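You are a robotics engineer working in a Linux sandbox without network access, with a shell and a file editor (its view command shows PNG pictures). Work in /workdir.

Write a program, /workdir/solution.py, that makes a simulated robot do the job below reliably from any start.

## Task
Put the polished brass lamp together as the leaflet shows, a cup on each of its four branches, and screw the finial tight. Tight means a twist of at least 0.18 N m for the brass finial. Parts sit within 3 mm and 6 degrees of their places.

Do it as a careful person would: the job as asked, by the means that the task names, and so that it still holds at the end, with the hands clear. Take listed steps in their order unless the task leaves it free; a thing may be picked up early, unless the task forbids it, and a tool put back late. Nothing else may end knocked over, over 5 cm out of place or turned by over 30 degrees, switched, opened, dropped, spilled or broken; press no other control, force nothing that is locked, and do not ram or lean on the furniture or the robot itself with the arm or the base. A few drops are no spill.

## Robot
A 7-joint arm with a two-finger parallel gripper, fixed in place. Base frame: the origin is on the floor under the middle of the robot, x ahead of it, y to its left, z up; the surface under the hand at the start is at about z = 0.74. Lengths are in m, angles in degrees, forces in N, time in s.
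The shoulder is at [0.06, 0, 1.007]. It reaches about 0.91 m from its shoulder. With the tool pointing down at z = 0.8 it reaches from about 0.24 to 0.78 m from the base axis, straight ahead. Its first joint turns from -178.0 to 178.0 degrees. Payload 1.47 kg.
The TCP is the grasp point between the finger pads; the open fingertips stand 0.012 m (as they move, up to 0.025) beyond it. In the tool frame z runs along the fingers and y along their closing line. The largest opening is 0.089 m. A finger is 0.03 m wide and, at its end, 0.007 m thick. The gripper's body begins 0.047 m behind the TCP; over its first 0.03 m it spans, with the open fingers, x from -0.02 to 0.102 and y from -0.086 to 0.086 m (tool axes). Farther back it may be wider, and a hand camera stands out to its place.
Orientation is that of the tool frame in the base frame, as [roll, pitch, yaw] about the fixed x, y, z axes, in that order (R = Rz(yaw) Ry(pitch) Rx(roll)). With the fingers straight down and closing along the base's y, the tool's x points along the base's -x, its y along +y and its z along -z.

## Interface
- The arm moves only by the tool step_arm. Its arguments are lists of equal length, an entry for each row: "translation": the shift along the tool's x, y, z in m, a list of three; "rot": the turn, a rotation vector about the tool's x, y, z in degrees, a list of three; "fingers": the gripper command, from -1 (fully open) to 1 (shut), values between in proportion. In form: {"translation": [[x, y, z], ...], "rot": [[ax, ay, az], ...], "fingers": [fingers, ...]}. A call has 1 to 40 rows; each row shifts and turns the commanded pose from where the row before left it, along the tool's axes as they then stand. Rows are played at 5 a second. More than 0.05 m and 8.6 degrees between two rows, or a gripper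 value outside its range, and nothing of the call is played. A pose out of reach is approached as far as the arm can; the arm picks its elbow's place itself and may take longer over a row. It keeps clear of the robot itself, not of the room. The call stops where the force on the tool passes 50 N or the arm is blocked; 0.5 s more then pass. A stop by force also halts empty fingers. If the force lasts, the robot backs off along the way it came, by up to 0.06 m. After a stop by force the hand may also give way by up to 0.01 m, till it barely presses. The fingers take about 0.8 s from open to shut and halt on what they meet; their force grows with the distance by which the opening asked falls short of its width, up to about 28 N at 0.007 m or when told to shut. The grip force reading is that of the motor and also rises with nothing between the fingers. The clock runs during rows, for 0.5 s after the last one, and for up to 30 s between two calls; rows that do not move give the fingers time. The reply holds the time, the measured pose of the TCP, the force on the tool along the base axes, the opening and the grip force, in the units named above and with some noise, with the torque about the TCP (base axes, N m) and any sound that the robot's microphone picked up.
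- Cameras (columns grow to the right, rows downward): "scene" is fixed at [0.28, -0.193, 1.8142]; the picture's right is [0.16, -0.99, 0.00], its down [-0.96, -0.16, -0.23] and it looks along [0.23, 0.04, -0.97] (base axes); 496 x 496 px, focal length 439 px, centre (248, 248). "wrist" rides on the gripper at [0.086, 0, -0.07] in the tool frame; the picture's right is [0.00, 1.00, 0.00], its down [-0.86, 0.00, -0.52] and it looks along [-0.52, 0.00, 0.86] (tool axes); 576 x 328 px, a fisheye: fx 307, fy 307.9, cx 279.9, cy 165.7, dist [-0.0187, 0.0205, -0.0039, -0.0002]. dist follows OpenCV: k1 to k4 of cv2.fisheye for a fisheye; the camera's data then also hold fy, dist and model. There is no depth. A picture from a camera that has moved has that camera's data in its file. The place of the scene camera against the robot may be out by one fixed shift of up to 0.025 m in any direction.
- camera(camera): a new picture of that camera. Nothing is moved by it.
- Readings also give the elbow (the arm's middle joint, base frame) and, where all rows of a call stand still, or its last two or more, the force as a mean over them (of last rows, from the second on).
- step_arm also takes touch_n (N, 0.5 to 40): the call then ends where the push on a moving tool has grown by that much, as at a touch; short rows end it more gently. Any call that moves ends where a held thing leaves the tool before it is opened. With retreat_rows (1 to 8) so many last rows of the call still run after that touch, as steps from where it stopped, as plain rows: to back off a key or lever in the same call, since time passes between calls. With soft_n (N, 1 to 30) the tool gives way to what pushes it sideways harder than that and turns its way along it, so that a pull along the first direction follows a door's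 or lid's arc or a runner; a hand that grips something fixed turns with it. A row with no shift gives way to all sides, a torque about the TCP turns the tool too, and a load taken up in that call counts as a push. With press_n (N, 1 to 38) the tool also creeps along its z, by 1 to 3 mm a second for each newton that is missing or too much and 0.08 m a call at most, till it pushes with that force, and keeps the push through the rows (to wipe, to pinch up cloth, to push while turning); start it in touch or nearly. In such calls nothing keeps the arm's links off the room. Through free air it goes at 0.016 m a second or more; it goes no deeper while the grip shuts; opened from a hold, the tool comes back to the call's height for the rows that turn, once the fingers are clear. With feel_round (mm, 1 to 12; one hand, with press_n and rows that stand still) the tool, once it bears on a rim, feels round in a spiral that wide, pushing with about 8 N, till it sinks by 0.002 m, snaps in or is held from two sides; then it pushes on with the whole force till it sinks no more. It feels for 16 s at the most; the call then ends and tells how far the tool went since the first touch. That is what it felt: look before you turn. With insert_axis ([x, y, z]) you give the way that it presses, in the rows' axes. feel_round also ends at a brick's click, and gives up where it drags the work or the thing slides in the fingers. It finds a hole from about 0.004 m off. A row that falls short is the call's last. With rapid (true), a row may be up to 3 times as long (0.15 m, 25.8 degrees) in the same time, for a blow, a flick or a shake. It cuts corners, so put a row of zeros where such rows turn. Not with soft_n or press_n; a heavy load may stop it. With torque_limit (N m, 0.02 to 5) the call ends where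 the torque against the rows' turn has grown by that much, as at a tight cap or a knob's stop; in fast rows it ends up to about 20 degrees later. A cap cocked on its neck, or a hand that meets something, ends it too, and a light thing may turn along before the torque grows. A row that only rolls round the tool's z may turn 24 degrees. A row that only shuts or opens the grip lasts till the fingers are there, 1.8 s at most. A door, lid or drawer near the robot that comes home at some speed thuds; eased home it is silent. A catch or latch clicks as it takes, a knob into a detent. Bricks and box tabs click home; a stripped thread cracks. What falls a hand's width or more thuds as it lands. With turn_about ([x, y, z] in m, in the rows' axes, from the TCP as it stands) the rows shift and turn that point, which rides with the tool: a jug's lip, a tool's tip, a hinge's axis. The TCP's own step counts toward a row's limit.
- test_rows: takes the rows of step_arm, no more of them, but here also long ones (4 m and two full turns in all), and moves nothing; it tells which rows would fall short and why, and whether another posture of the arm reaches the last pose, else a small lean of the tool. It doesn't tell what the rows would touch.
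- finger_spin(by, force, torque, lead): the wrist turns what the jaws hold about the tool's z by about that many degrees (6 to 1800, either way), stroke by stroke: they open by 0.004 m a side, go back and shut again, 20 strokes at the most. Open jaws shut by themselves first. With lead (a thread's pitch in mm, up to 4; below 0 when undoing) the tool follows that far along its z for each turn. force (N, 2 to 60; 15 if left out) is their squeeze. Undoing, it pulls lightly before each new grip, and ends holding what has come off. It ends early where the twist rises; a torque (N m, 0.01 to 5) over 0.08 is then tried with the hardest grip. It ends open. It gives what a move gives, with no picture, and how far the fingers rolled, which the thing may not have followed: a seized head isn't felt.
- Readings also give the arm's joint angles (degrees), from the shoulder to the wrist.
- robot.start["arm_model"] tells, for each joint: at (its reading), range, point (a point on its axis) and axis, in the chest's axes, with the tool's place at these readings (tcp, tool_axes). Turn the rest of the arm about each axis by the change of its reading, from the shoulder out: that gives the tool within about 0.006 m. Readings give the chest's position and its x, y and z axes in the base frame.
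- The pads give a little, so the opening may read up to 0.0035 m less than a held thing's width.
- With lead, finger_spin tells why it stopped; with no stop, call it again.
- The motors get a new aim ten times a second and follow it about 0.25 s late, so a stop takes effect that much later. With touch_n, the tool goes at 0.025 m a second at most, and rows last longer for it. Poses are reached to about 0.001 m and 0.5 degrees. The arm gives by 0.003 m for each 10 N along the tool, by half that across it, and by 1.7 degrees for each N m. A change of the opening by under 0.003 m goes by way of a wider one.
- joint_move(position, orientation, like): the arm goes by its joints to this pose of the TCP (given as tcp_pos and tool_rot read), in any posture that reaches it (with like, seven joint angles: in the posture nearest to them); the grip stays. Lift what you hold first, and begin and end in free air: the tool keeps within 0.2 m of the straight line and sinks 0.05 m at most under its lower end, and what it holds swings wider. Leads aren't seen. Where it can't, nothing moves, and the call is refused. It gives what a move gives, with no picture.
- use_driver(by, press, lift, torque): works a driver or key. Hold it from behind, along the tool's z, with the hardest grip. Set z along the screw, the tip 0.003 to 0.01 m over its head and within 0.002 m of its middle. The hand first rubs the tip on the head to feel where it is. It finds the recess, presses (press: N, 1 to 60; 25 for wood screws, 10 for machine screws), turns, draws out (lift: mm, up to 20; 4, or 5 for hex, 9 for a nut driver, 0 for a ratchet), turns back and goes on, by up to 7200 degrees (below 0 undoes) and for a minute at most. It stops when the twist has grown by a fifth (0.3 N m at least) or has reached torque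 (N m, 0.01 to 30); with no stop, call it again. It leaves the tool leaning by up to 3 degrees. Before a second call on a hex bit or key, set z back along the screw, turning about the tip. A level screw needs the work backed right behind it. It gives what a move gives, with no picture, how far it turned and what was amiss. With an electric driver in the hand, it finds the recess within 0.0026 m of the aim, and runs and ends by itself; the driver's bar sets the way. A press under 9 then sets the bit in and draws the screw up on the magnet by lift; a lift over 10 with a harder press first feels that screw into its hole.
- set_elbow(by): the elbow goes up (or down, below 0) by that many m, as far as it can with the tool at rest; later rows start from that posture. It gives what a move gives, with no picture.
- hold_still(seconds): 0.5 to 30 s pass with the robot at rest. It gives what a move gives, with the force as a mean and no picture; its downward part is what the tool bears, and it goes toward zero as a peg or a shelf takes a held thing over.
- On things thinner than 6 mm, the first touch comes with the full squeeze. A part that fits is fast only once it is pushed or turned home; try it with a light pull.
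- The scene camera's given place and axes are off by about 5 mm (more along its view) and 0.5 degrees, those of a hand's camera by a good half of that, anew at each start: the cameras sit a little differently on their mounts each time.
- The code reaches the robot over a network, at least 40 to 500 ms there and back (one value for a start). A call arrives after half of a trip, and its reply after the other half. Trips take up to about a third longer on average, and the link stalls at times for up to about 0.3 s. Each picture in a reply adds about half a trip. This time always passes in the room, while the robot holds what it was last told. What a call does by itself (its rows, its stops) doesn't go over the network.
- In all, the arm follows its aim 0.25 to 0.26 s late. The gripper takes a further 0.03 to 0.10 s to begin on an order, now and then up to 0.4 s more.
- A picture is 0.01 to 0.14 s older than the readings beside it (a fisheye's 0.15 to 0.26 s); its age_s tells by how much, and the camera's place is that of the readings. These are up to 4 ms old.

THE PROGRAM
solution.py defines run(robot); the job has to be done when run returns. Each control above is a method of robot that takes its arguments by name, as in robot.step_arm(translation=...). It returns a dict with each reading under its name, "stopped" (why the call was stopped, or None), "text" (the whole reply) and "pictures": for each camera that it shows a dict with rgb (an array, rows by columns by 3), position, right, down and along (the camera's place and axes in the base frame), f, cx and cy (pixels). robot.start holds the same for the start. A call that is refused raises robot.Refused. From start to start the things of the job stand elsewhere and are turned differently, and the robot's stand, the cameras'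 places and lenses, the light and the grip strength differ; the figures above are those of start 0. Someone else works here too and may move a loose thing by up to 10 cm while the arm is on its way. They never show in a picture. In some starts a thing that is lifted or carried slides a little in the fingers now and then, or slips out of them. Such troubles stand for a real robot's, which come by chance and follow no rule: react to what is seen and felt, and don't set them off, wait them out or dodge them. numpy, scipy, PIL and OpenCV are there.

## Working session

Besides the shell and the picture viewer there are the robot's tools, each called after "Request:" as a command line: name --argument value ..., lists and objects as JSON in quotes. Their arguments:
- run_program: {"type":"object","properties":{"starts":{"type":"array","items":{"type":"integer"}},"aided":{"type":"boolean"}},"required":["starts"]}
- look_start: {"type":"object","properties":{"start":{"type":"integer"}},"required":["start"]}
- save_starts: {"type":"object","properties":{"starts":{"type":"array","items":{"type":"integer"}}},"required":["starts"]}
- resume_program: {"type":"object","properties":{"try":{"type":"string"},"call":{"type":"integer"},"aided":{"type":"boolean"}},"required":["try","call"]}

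Start 0 reads:
t: 0.0
tcp_pos: [0.2702, -0.374, 1.0717]
tool_rot: [180.0, 0.0, -180.0]
contact_force: [0.3, 0.2, -0.2]
wrist_torque: [0.04, 0.01, -0.01]
grip_width: 0.0886
finger_force: 0.1
joint angles: [-60.9, -9.8, 0.2, 110.3, 0.0, 79.5, 119.2]
elbow: [0.0605, -0.0021, 1.3046]
chest position: [-0.0002, -0.0002, 1.0069]
chest axes: [[1.0, 0.0004, 0.0], [-0.0004, 1.0, 0.0], [0.0, 0.0, 1.0]]
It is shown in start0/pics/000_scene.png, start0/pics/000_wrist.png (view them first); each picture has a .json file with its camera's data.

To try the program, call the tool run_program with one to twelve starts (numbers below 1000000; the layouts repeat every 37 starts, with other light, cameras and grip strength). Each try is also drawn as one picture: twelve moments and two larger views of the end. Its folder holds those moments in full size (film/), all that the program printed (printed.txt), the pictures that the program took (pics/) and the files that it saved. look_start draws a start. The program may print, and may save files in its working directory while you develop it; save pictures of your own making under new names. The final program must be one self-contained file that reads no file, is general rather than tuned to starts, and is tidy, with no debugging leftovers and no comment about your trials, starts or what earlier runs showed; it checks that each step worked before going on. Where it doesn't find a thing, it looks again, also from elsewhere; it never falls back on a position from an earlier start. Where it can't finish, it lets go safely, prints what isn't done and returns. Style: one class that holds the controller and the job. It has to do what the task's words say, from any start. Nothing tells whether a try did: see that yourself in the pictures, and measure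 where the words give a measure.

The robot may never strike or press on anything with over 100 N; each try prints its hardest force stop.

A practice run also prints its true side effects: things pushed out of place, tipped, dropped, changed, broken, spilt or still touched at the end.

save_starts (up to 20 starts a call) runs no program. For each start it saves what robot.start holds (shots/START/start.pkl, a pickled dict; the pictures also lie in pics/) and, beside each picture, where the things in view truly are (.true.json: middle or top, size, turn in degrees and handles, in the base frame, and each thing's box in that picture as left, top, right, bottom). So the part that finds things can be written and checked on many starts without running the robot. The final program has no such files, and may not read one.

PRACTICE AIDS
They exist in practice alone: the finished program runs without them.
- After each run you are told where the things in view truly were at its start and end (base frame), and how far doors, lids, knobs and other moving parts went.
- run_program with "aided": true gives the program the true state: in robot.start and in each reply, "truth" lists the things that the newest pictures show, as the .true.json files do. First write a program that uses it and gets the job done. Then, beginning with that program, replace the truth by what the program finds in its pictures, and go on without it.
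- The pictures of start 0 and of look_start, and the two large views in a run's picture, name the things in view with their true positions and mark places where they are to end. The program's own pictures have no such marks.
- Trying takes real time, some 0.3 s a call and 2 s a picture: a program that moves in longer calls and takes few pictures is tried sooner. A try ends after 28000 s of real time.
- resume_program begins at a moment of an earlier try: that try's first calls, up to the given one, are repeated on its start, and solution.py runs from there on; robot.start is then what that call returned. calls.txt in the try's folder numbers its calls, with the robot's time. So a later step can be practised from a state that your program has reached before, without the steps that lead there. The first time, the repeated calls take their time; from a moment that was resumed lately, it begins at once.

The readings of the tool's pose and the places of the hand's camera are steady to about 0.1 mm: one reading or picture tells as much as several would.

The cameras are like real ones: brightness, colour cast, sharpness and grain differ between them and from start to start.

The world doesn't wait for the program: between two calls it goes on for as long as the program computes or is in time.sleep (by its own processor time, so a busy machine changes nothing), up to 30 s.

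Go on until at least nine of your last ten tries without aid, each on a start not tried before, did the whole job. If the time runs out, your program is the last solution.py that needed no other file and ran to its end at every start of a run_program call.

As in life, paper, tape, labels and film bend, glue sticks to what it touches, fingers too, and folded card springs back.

```bash
cd /workdir; ls -laR . | head -50; cat start0/pics/*.json; nproc; free -g; python3 -c "import cv2, scipy, numpy; print(cv2.__version__, scipy.__version__, numpy.__version__)"
```

```text
.:
total 16
drwxr-xr-x  4 agent agent 4096 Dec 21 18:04 .
drwxr-xr-x 22 root  root  4096 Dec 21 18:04 ..
drwxr-xr-x  2 agent agent 4096 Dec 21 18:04 pics
drwxr-xr-x  3 agent agent 4096 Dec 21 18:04 start0

./pics:
total 8
drwxr-xr-x 2 agent agent 4096 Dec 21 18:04 .
drwxr-xr-x 4 agent agent 4096 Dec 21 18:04 ..

./start0:
total 12
drwxr-xr-x 3 agent agent 4096 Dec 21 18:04 .
drwxr-xr-x 4 agent agent 4096 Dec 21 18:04 ..
drwxr-xr-x 2 agent agent 4096 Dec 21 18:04 pics

./start0/pics:
total 612
drwxr-xr-x 2 agent agent   4096 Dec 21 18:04 .
drwxr-xr-x 3 agent agent   4096 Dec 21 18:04 ..
-rw-r--r-- 1 agent agent    195 Jan  1  1970 000_scene.json
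-rw-r--r-- 1 agent agent 345449 Jan  1  1970 000_scene.png
-rw-r--r-- 1 agent agent    273 Jan  1  1970 000_wrist.json
-rw-r--r-- 1 agent agent 258767 Jan  1  1970 000_wrist.png
{"position": [0.28, -0.193, 1.8142], "right": [0.1636, -0.9865, 0.0], "down": [-0.9596, -0.1592, -0.2322], "along": [0.2291, 0.038, -0.9727], "f": 438.9, "cx": 248.0, "cy": 248.0, "age_s": 0.081}{"position": [0.1833, -0.3742, 1.1422], "right": [-0.001, 1.0, 0.0003], "down": [0.8565, 0.0007, 0.5161], "along": [0.5161, 0.0008, -0.8565], "f": 307.0, "cx": 279.9, "cy": 165.7, "fy": 307.9, "dist": [-0.0187, 0.0205, -0.0039, -0.0002], "model": "fisheye", "age_s": 0.188}2
               total        used        free      shared  buff/cache   available
Mem:               3           0           3           0           0           3
Swap:              0           0           0
4.12.0 1.16.1 2.3.5
```

View /workdir/start0/pics/000_scene.png

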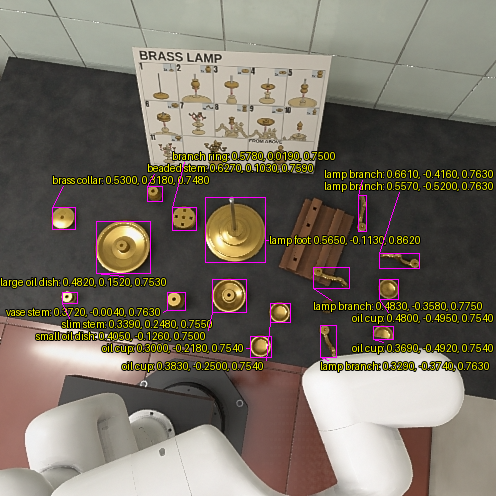

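View /workdir/start0/pics/000_wrist.png

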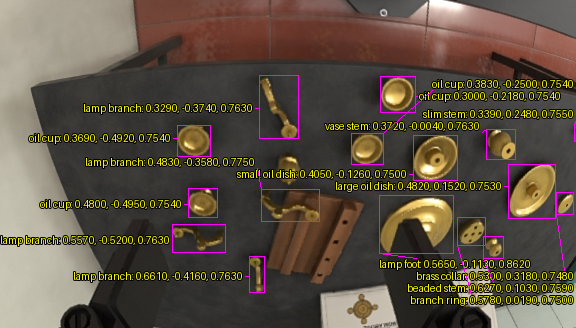

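Request:
save_starts --starts '[0,1,2,3,4,5,6,7,8,9,10,11,12,13,14,15,16,17,18,19]'

```text
shots/0: start.pkl, pics/000_scene.true.json, pics/000_wrist.true.json
shots/1: start.pkl, pics/000_scene.true.json, pics/000_wrist.true.json
shots/2: start.pkl, pics/000_scene.true.json, pics/000_wrist.true.json
shots/3: start.pkl, pics/000_scene.true.json, pics/000_wrist.true.json
shots/4: start.pkl, pics/000_scene.true.json, pics/000_wrist.true.json
shots/5: start.pkl, pics/000_scene.true.json, pics/000_wrist.true.json
shots/6: start.pkl, pics/000_scene.true.json, pics/000_wrist.true.json
shots/7: start.pkl, pics/000_scene.true.json, pics/000_wrist.true.json
shots/8: start.pkl, pics/000_scene.true.json, pics/000_wrist.true.json
shots/9: start.pkl, pics/000_scene.true.json, pics/000_wrist.true.json
shots/10: start.pkl, pics/000_scene.true.json, pics/000_wrist.true.json
shots/11: start.pkl, pics/000_scene.true.json, pics/000_wrist.true.json
shots/12: start.pkl, pics/000_scene.true.json, pics/000_wrist.true.json
shots/13: start.pkl, pics/000_scene.true.json, pics/000_wrist.true.json
shots/14: start.pkl, pics/000_scene.true.json, pics/000_wrist.true.json
shots/15: start.pkl, pics/000_scene.true.json, pics/000_wrist.true.json
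shots/16: start.pkl, pics/000_scene.true.json, pics/000_wrist.true.json
shots/17: start.pkl, pics/000_scene.true.json, pics/000_wrist.true.json
shots/18: start.pkl, pics/000_scene.true.json, pics/000_wrist.true.json
shots/19: start.pkl, pics/000_scene.true.json, pics/000_wrist.true.json
```

```bash
cd /workdir; ls -R shots/0; cat shots/0/pics/000_scene.true.json; echo; python3 -c "
import pickle
d=pickle.load(open('shots/0/start.pkl','rb'))
for k,v in d.items():
    if k=='pictures':
        for c,p in v.items():
            print(c,{kk:(vv if kk!='rgb' else vv.shape) for kk,vv in p.items()})
    else: print(k,v)
"
```

```text
shots/0:
pics
start.pkl

shots/0/pics:
000_scene.json
000_scene.png
000_scene.true.json
000_wrist.json
000_wrist.png
000_wrist.true.json
{"time_s": 0.0, "things": [{"name": "lamp foot", "centre": [0.565, -0.113, 0.862], "size": [0.15, 0.15, 0.245], "yaw": 6.0, "tilt": 0, "foot_top_z": [0.74, 0.985], "box": [205, 197, 265, 262]}, {"name": "vase stem", "centre": [0.372, -0.004, 0.763], "size": [0.044, 0.044, 0.046], "yaw": 115.0, "tilt": 0, "foot_top_z": [0.74, 0.786], "box": [167, 292, 185, 310]}, {"name": "brass collar", "centre": [0.53, 0.318, 0.748], "size": [0.056, 0.056, 0.016], "yaw": 135.0, "tilt": 0, "foot_top_z": [0.74, 0.756], "box": [52, 207, 75, 229]}, {"name": "large oil dish", "centre": [0.482, 0.152, 0.753], "size": [0.132, 0.132, 0.026], "yaw": 179.0, "tilt": 0, "foot_top_z": [0.74, 0.766], "box": [96, 221, 150, 273]}, {"name": "beaded stem", "centre": [0.627, 0.103, 0.759], "size": [0.035, 0.035, 0.038], "yaw": 6.0, "tilt": 0, "foot_top_z": [0.74, 0.778], "box": [147, 186, 162, 201]}, {"name": "branch ring", "centre": [0.578, 0.019, 0.75], "size": [0.056, 0.056, 0.02], "yaw": 3.0, "tilt": 0, "foot_top_z": [0.74, 0.76], "box": [172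, 207, 196, 230]}, {"name": "slim stem", "centre": [0.339, 0.248, 0.755], "size": [0.024, 0.024, 0.03], "yaw": 84.0, "tilt": 0, "foot_top_z": [0.74, 0.77], "box": [62, 292, 77, 303]}, {"name": "small oil dish", "centre": [0.405, -0.126, 0.75], "size": [0.08, 0.08, 0.02], "yaw": -136.0, "tilt": 0, "foot_top_z": [0.74, 0.76], "box": [212, 279, 246, 312]}, {"name": "lamp branch", "centre": [0.483, -0.358, 0.775], "size": [0.093, 0.021, 0.052], "yaw": 75.0, "tilt": 13, "foot_top_z": [0.739, 0.811], "box": [313, 267, 349, 288]}, {"name": "oil cup", "centre": [0.48, -0.495, 0.754], "size": [0.045, 0.045, 0.029], "yaw": 174.0, "tilt": 0, "foot_top_z": [0.74, 0.769], "box": [379, 279, 398, 299]}, {"name": "lamp branch", "centre": [0.329, -0.374, 0.763], "size": [0.093, 0.021, 0.052], "yaw": 24.0, "tilt": 4, "foot_top_z": [0.734, 0.793], "box": [320, 325, 336, 357]}, {"name": "oil cup", "centre": [0.3, -0.218, 0.754], "size": [0.045, 0.045, 0.029], "yaw": -91.0, "tilt": 0, "foot_top_z": [0.74, 0.769], "box": [250, 336, 271, 357]}, {"name": "lamp branch", "centre": [0.557, -0.52, 0.763], "size": [0.093, 0.021, 0.052], "yaw": -95.0, "tilt": 4, "foot_top_z": [0.734, 0.793], "box": [379, 253, 419, 268]}, {"name": "oil cup", "centre": [0.383, -0.25, 0.754], "size": [0.045, 0.045, 0.029], "yaw": 68.0, "tilt": 0, "foot_top_z": [0.74, 0.769], "box": [270, 303, 290, 322]}, {"name": "lamp branch", "centre": [0.661, -0.416, 0.763], "size": [0.093, 0.021, 0.052], "yaw": -173.0, "tilt": 4, "foot_top_z": [0.734, 0.793], "box": [358, 195, 366, 231]}, {"name": "oil cup", "centre": [0.369, -0.492, 0.754], "size": [0.045, 0.045, 0.029], "yaw": 74.0, "tilt": 0, "foot_top_z": [0.74, 0.769], "box": [373, 326, 393, 339]}]}
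stopped None
text t: 0.0
tcp_pos: [0.2702, -0.374, 1.0717]
tool_rot: [180.0, 0.0, -180.0]
contact_force: [0.3, 0.2, -0.2]
wrist_torque: [0.04, 0.01, -0.01]
grip_width: 0.0886
finger_force: 0.1
joint angles: [-60.9, -9.8, 0.2, 110.3, 0.0, 79.5, 119.2]
elbow: [0.0605, -0.0021, 1.3046]
chest position: [-0.0002, -0.0002, 1.0069]
chest axes: [[1.0, 0.0004, 0.0], [-0.0004, 1.0, 0.0], [0.0, 0.0, 1.0]]
t 0.0
tcp_pos [0.2702, -0.374, 1.0717]
tool_rot [180.0, 0.0, -180.0]
contact_force [0.3, 0.2, -0.2]
wrist_torque [0.04, 0.01, -0.01]
grip_width 0.0886
finger_force 0.1
joint angles [-60.9, -9.8, 0.2, 110.3, 0.0, 79.5, 119.2]
elbow [0.0605, -0.0021, 1.3046]
chest position [-0.0002, -0.0002, 1.0069]
chest axes [[1.0, 0.0004, 0.0], [-0.0004, 1.0, 0.0], [0.0, 0.0, 1.0]]
scene {'position': array([ 0.28  , -0.193 ,  1.8142]), 'right': array([ 0.1636, -0.9865,  0.    ]), 'down': array([-0.9596, -0.1592, -0.2322]), 'along': array([ 0.2291,  0.038 , -0.9727]), 'f': 438.9, 'cx': 248.0, 'cy': 248.0, 'age_s': 0.081, 'rgb': (496, 496, 3)}
wrist {'position': array([ 0.1833, -0.3742,  1.1422]), 'right': array([-1.e-03,  1.e+00,  3.e-04]), 'down': array([8.565e-01, 7.000e-04, 5.161e-01]), 'along': array([ 5.161e-01,  8.000e-04, -8.565e-01]), 'f': 307.0, 'cx': 279.9, 'cy': 165.7, 'fy': 307.9, 'dist': array([-0.0187,  0.0205, -0.0039, -0.0002]), 'model': 'fisheye', 'age_s': 0.188, 'rgb': (328, 576, 3)}
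arm_model {'at': [-60.89, -9.78, 0.17, 110.27, 0.03, 79.5, 119.25], 'range': [[-175.0, 175.0], [-116.0, 118.0], [-175.0, 175.0], [-3.0, 181.0], [-175.0, 175.0], [-95.0, 178.0], [-175.0, 175.0]], 'point': [[0.06, 0.0, 0.0], [0.06, 0.0, 0.0], [0.0358, 0.0435, 0.2887], [0.0611, -0.0016, 0.2977], [0.2327, -0.3077, 0.3115], [0.2327, -0.3077, 0.3115], [0.2698, -0.374, 0.2145]], 'axis': [[0.0, 0.0, 1.0], [0.8737, 0.4865, 0.0], [-0.0826, 0.1484, 0.9855], [0.8723, 0.489, -0.0005], [0.4807, -0.8578, -0.1821], [0.8723, 0.4889, -0.0001], [0.0, -0.0001, -1.0]], 'slides': [False, False, False, False, False, False, False], 'tcp': [0.2698, -0.374, 0.0647], 'tool_axes': [[-1.0, -0.0004, 0.0], [-0.0004, 1.0, -0.0001], [0.0, -0.0001, -1.0]]}
```

```bash
cd /workdir; mkdir -p w; python3 -c "
import cv2
im=cv2.imread('shots/0/pics/000_scene.png')
cv2.imwrite('w/a.png',cv2.resize(im[30:380,20:450],None,fx=3,fy=3,interpolation=cv2.INTER_CUBIC))
cv2.imwrite('w/b.png',cv2.resize(im[40:180,125:340],None,fx=6,fy=6,interpolation=cv2.INTER_CUBIC))
"
```

```text
(no output)
```

View /workdir/w/a.png

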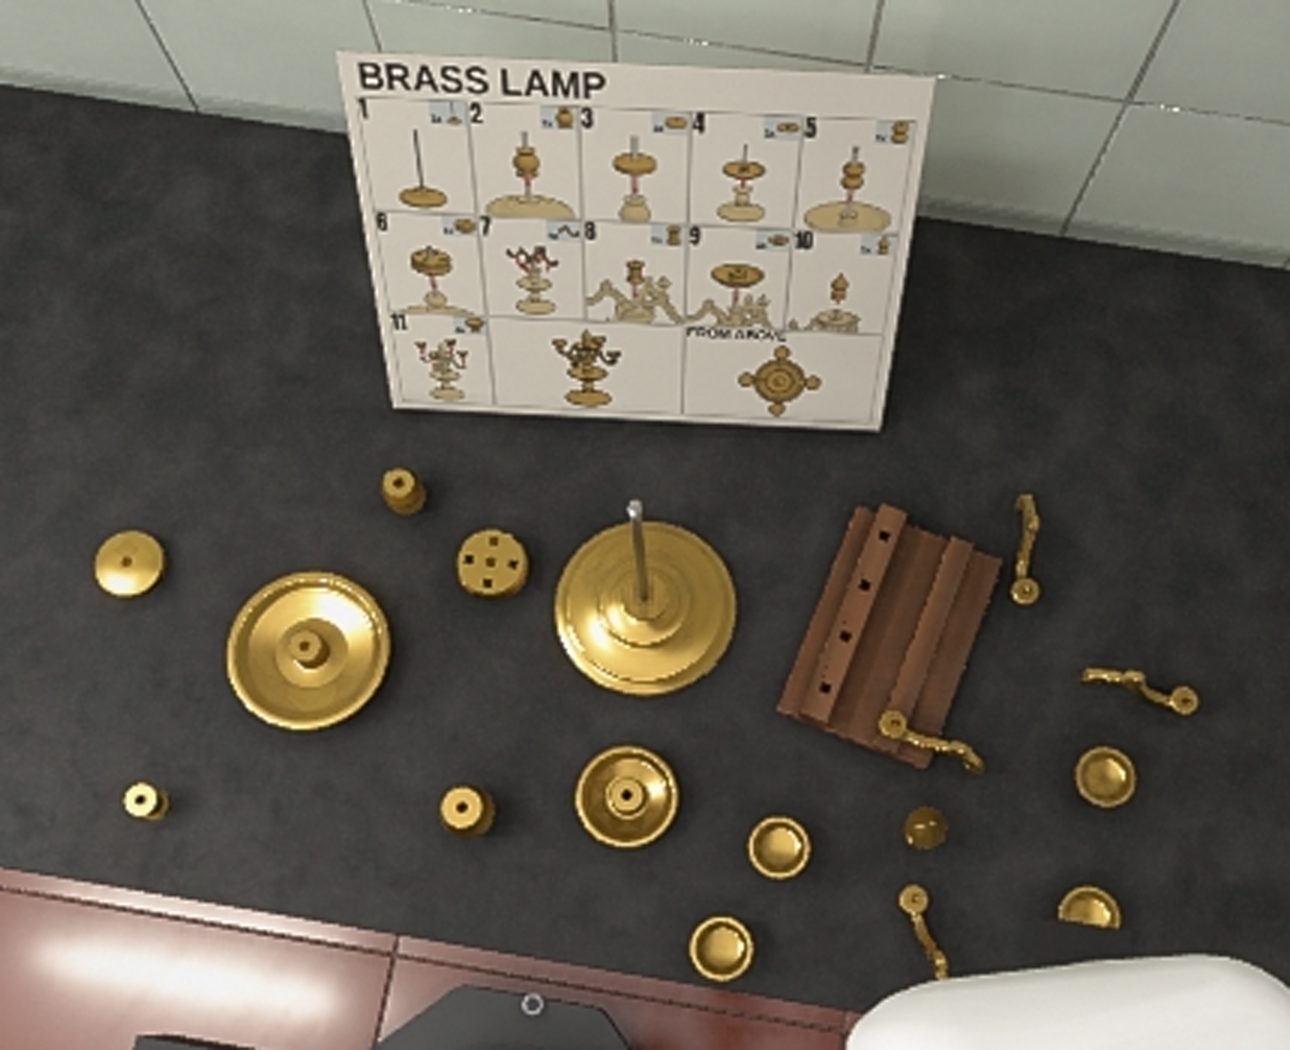

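View /workdir/w/b.png

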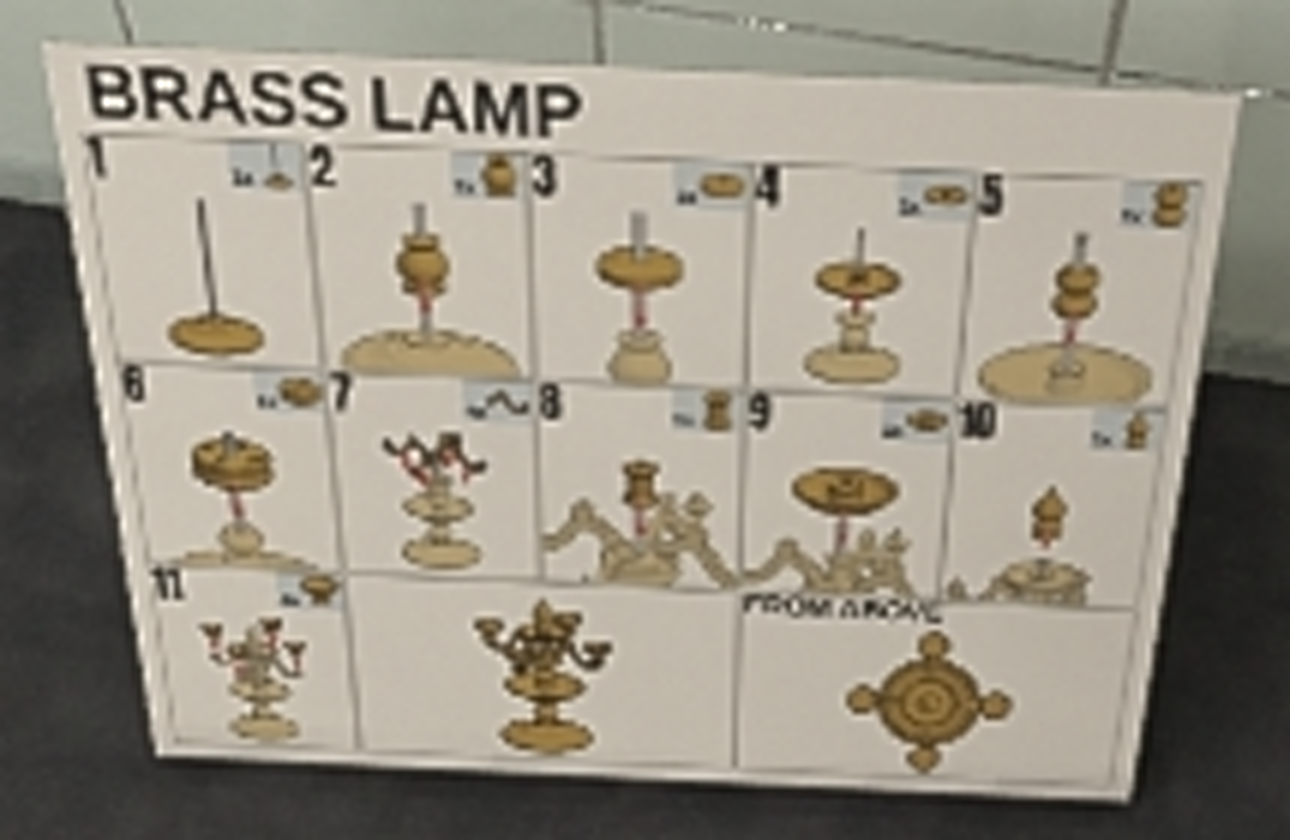

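Request:
save_starts --starts '[20,21,22,23,24,25,26,27,28,29,30,31,32,33,34,35,36]'

```text
shots/20: start.pkl, pics/000_scene.true.json, pics/000_wrist.true.json
shots/21: start.pkl, pics/000_scene.true.json, pics/000_wrist.true.json
shots/22: start.pkl, pics/000_scene.true.json, pics/000_wrist.true.json
shots/23: start.pkl, pics/000_scene.true.json, pics/000_wrist.true.json
shots/24: start.pkl, pics/000_scene.true.json, pics/000_wrist.true.json
shots/25: start.pkl, pics/000_scene.true.json, pics/000_wrist.true.json
shots/26: start.pkl, pics/000_scene.true.json, pics/000_wrist.true.json
shots/27: start.pkl, pics/000_scene.true.json, pics/000_wrist.true.json
shots/28: start.pkl, pics/000_scene.true.json, pics/000_wrist.true.json
shots/29: start.pkl, pics/000_scene.true.json, pics/000_wrist.true.json
shots/30: start.pkl, pics/000_scene.true.json, pics/000_wrist.true.json
shots/31: start.pkl, pics/000_scene.true.json, pics/000_wrist.true.json
shots/32: start.pkl, pics/000_scene.true.json, pics/000_wrist.true.json
shots/33: start.pkl, pics/000_scene.true.json, pics/000_wrist.true.json
shots/34: start.pkl, pics/000_scene.true.json, pics/000_wrist.true.json
shots/35: start.pkl, pics/000_scene.true.json, pics/000_wrist.true.json
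shots/36: start.pkl, pics/000_scene.true.json, pics/000_wrist.true.json
```

```bash
cd /workdir; python3 -c "
import cv2, numpy as np
for k in range(2):
  ims=[cv2.imread(f'shots/{i}/pics/000_scene.png') for i in range(1+k*9,10+k*9)]
  print([i.shape for i in ims])
  ims=[cv2.resize(i,(496,496)) for i in ims]
  cv2.imwrite(f'w/m{k}.png',np.vstack([np.hstack(ims[r*3:r*3+3]) for r in range(3)]))
"
```

```text
[(496, 496, 3), (496, 496, 3), (496, 496, 3), (496, 496, 3), (496, 496, 3), (496, 496, 3), (496, 496, 3), (496, 496, 3), (496, 496, 3)]
[(496, 496, 3), (496, 496, 3), (496, 496, 3), (496, 496, 3), (496, 496, 3), (496, 496, 3), (496, 496, 3), (496, 496, 3), (496, 496, 3)]
```

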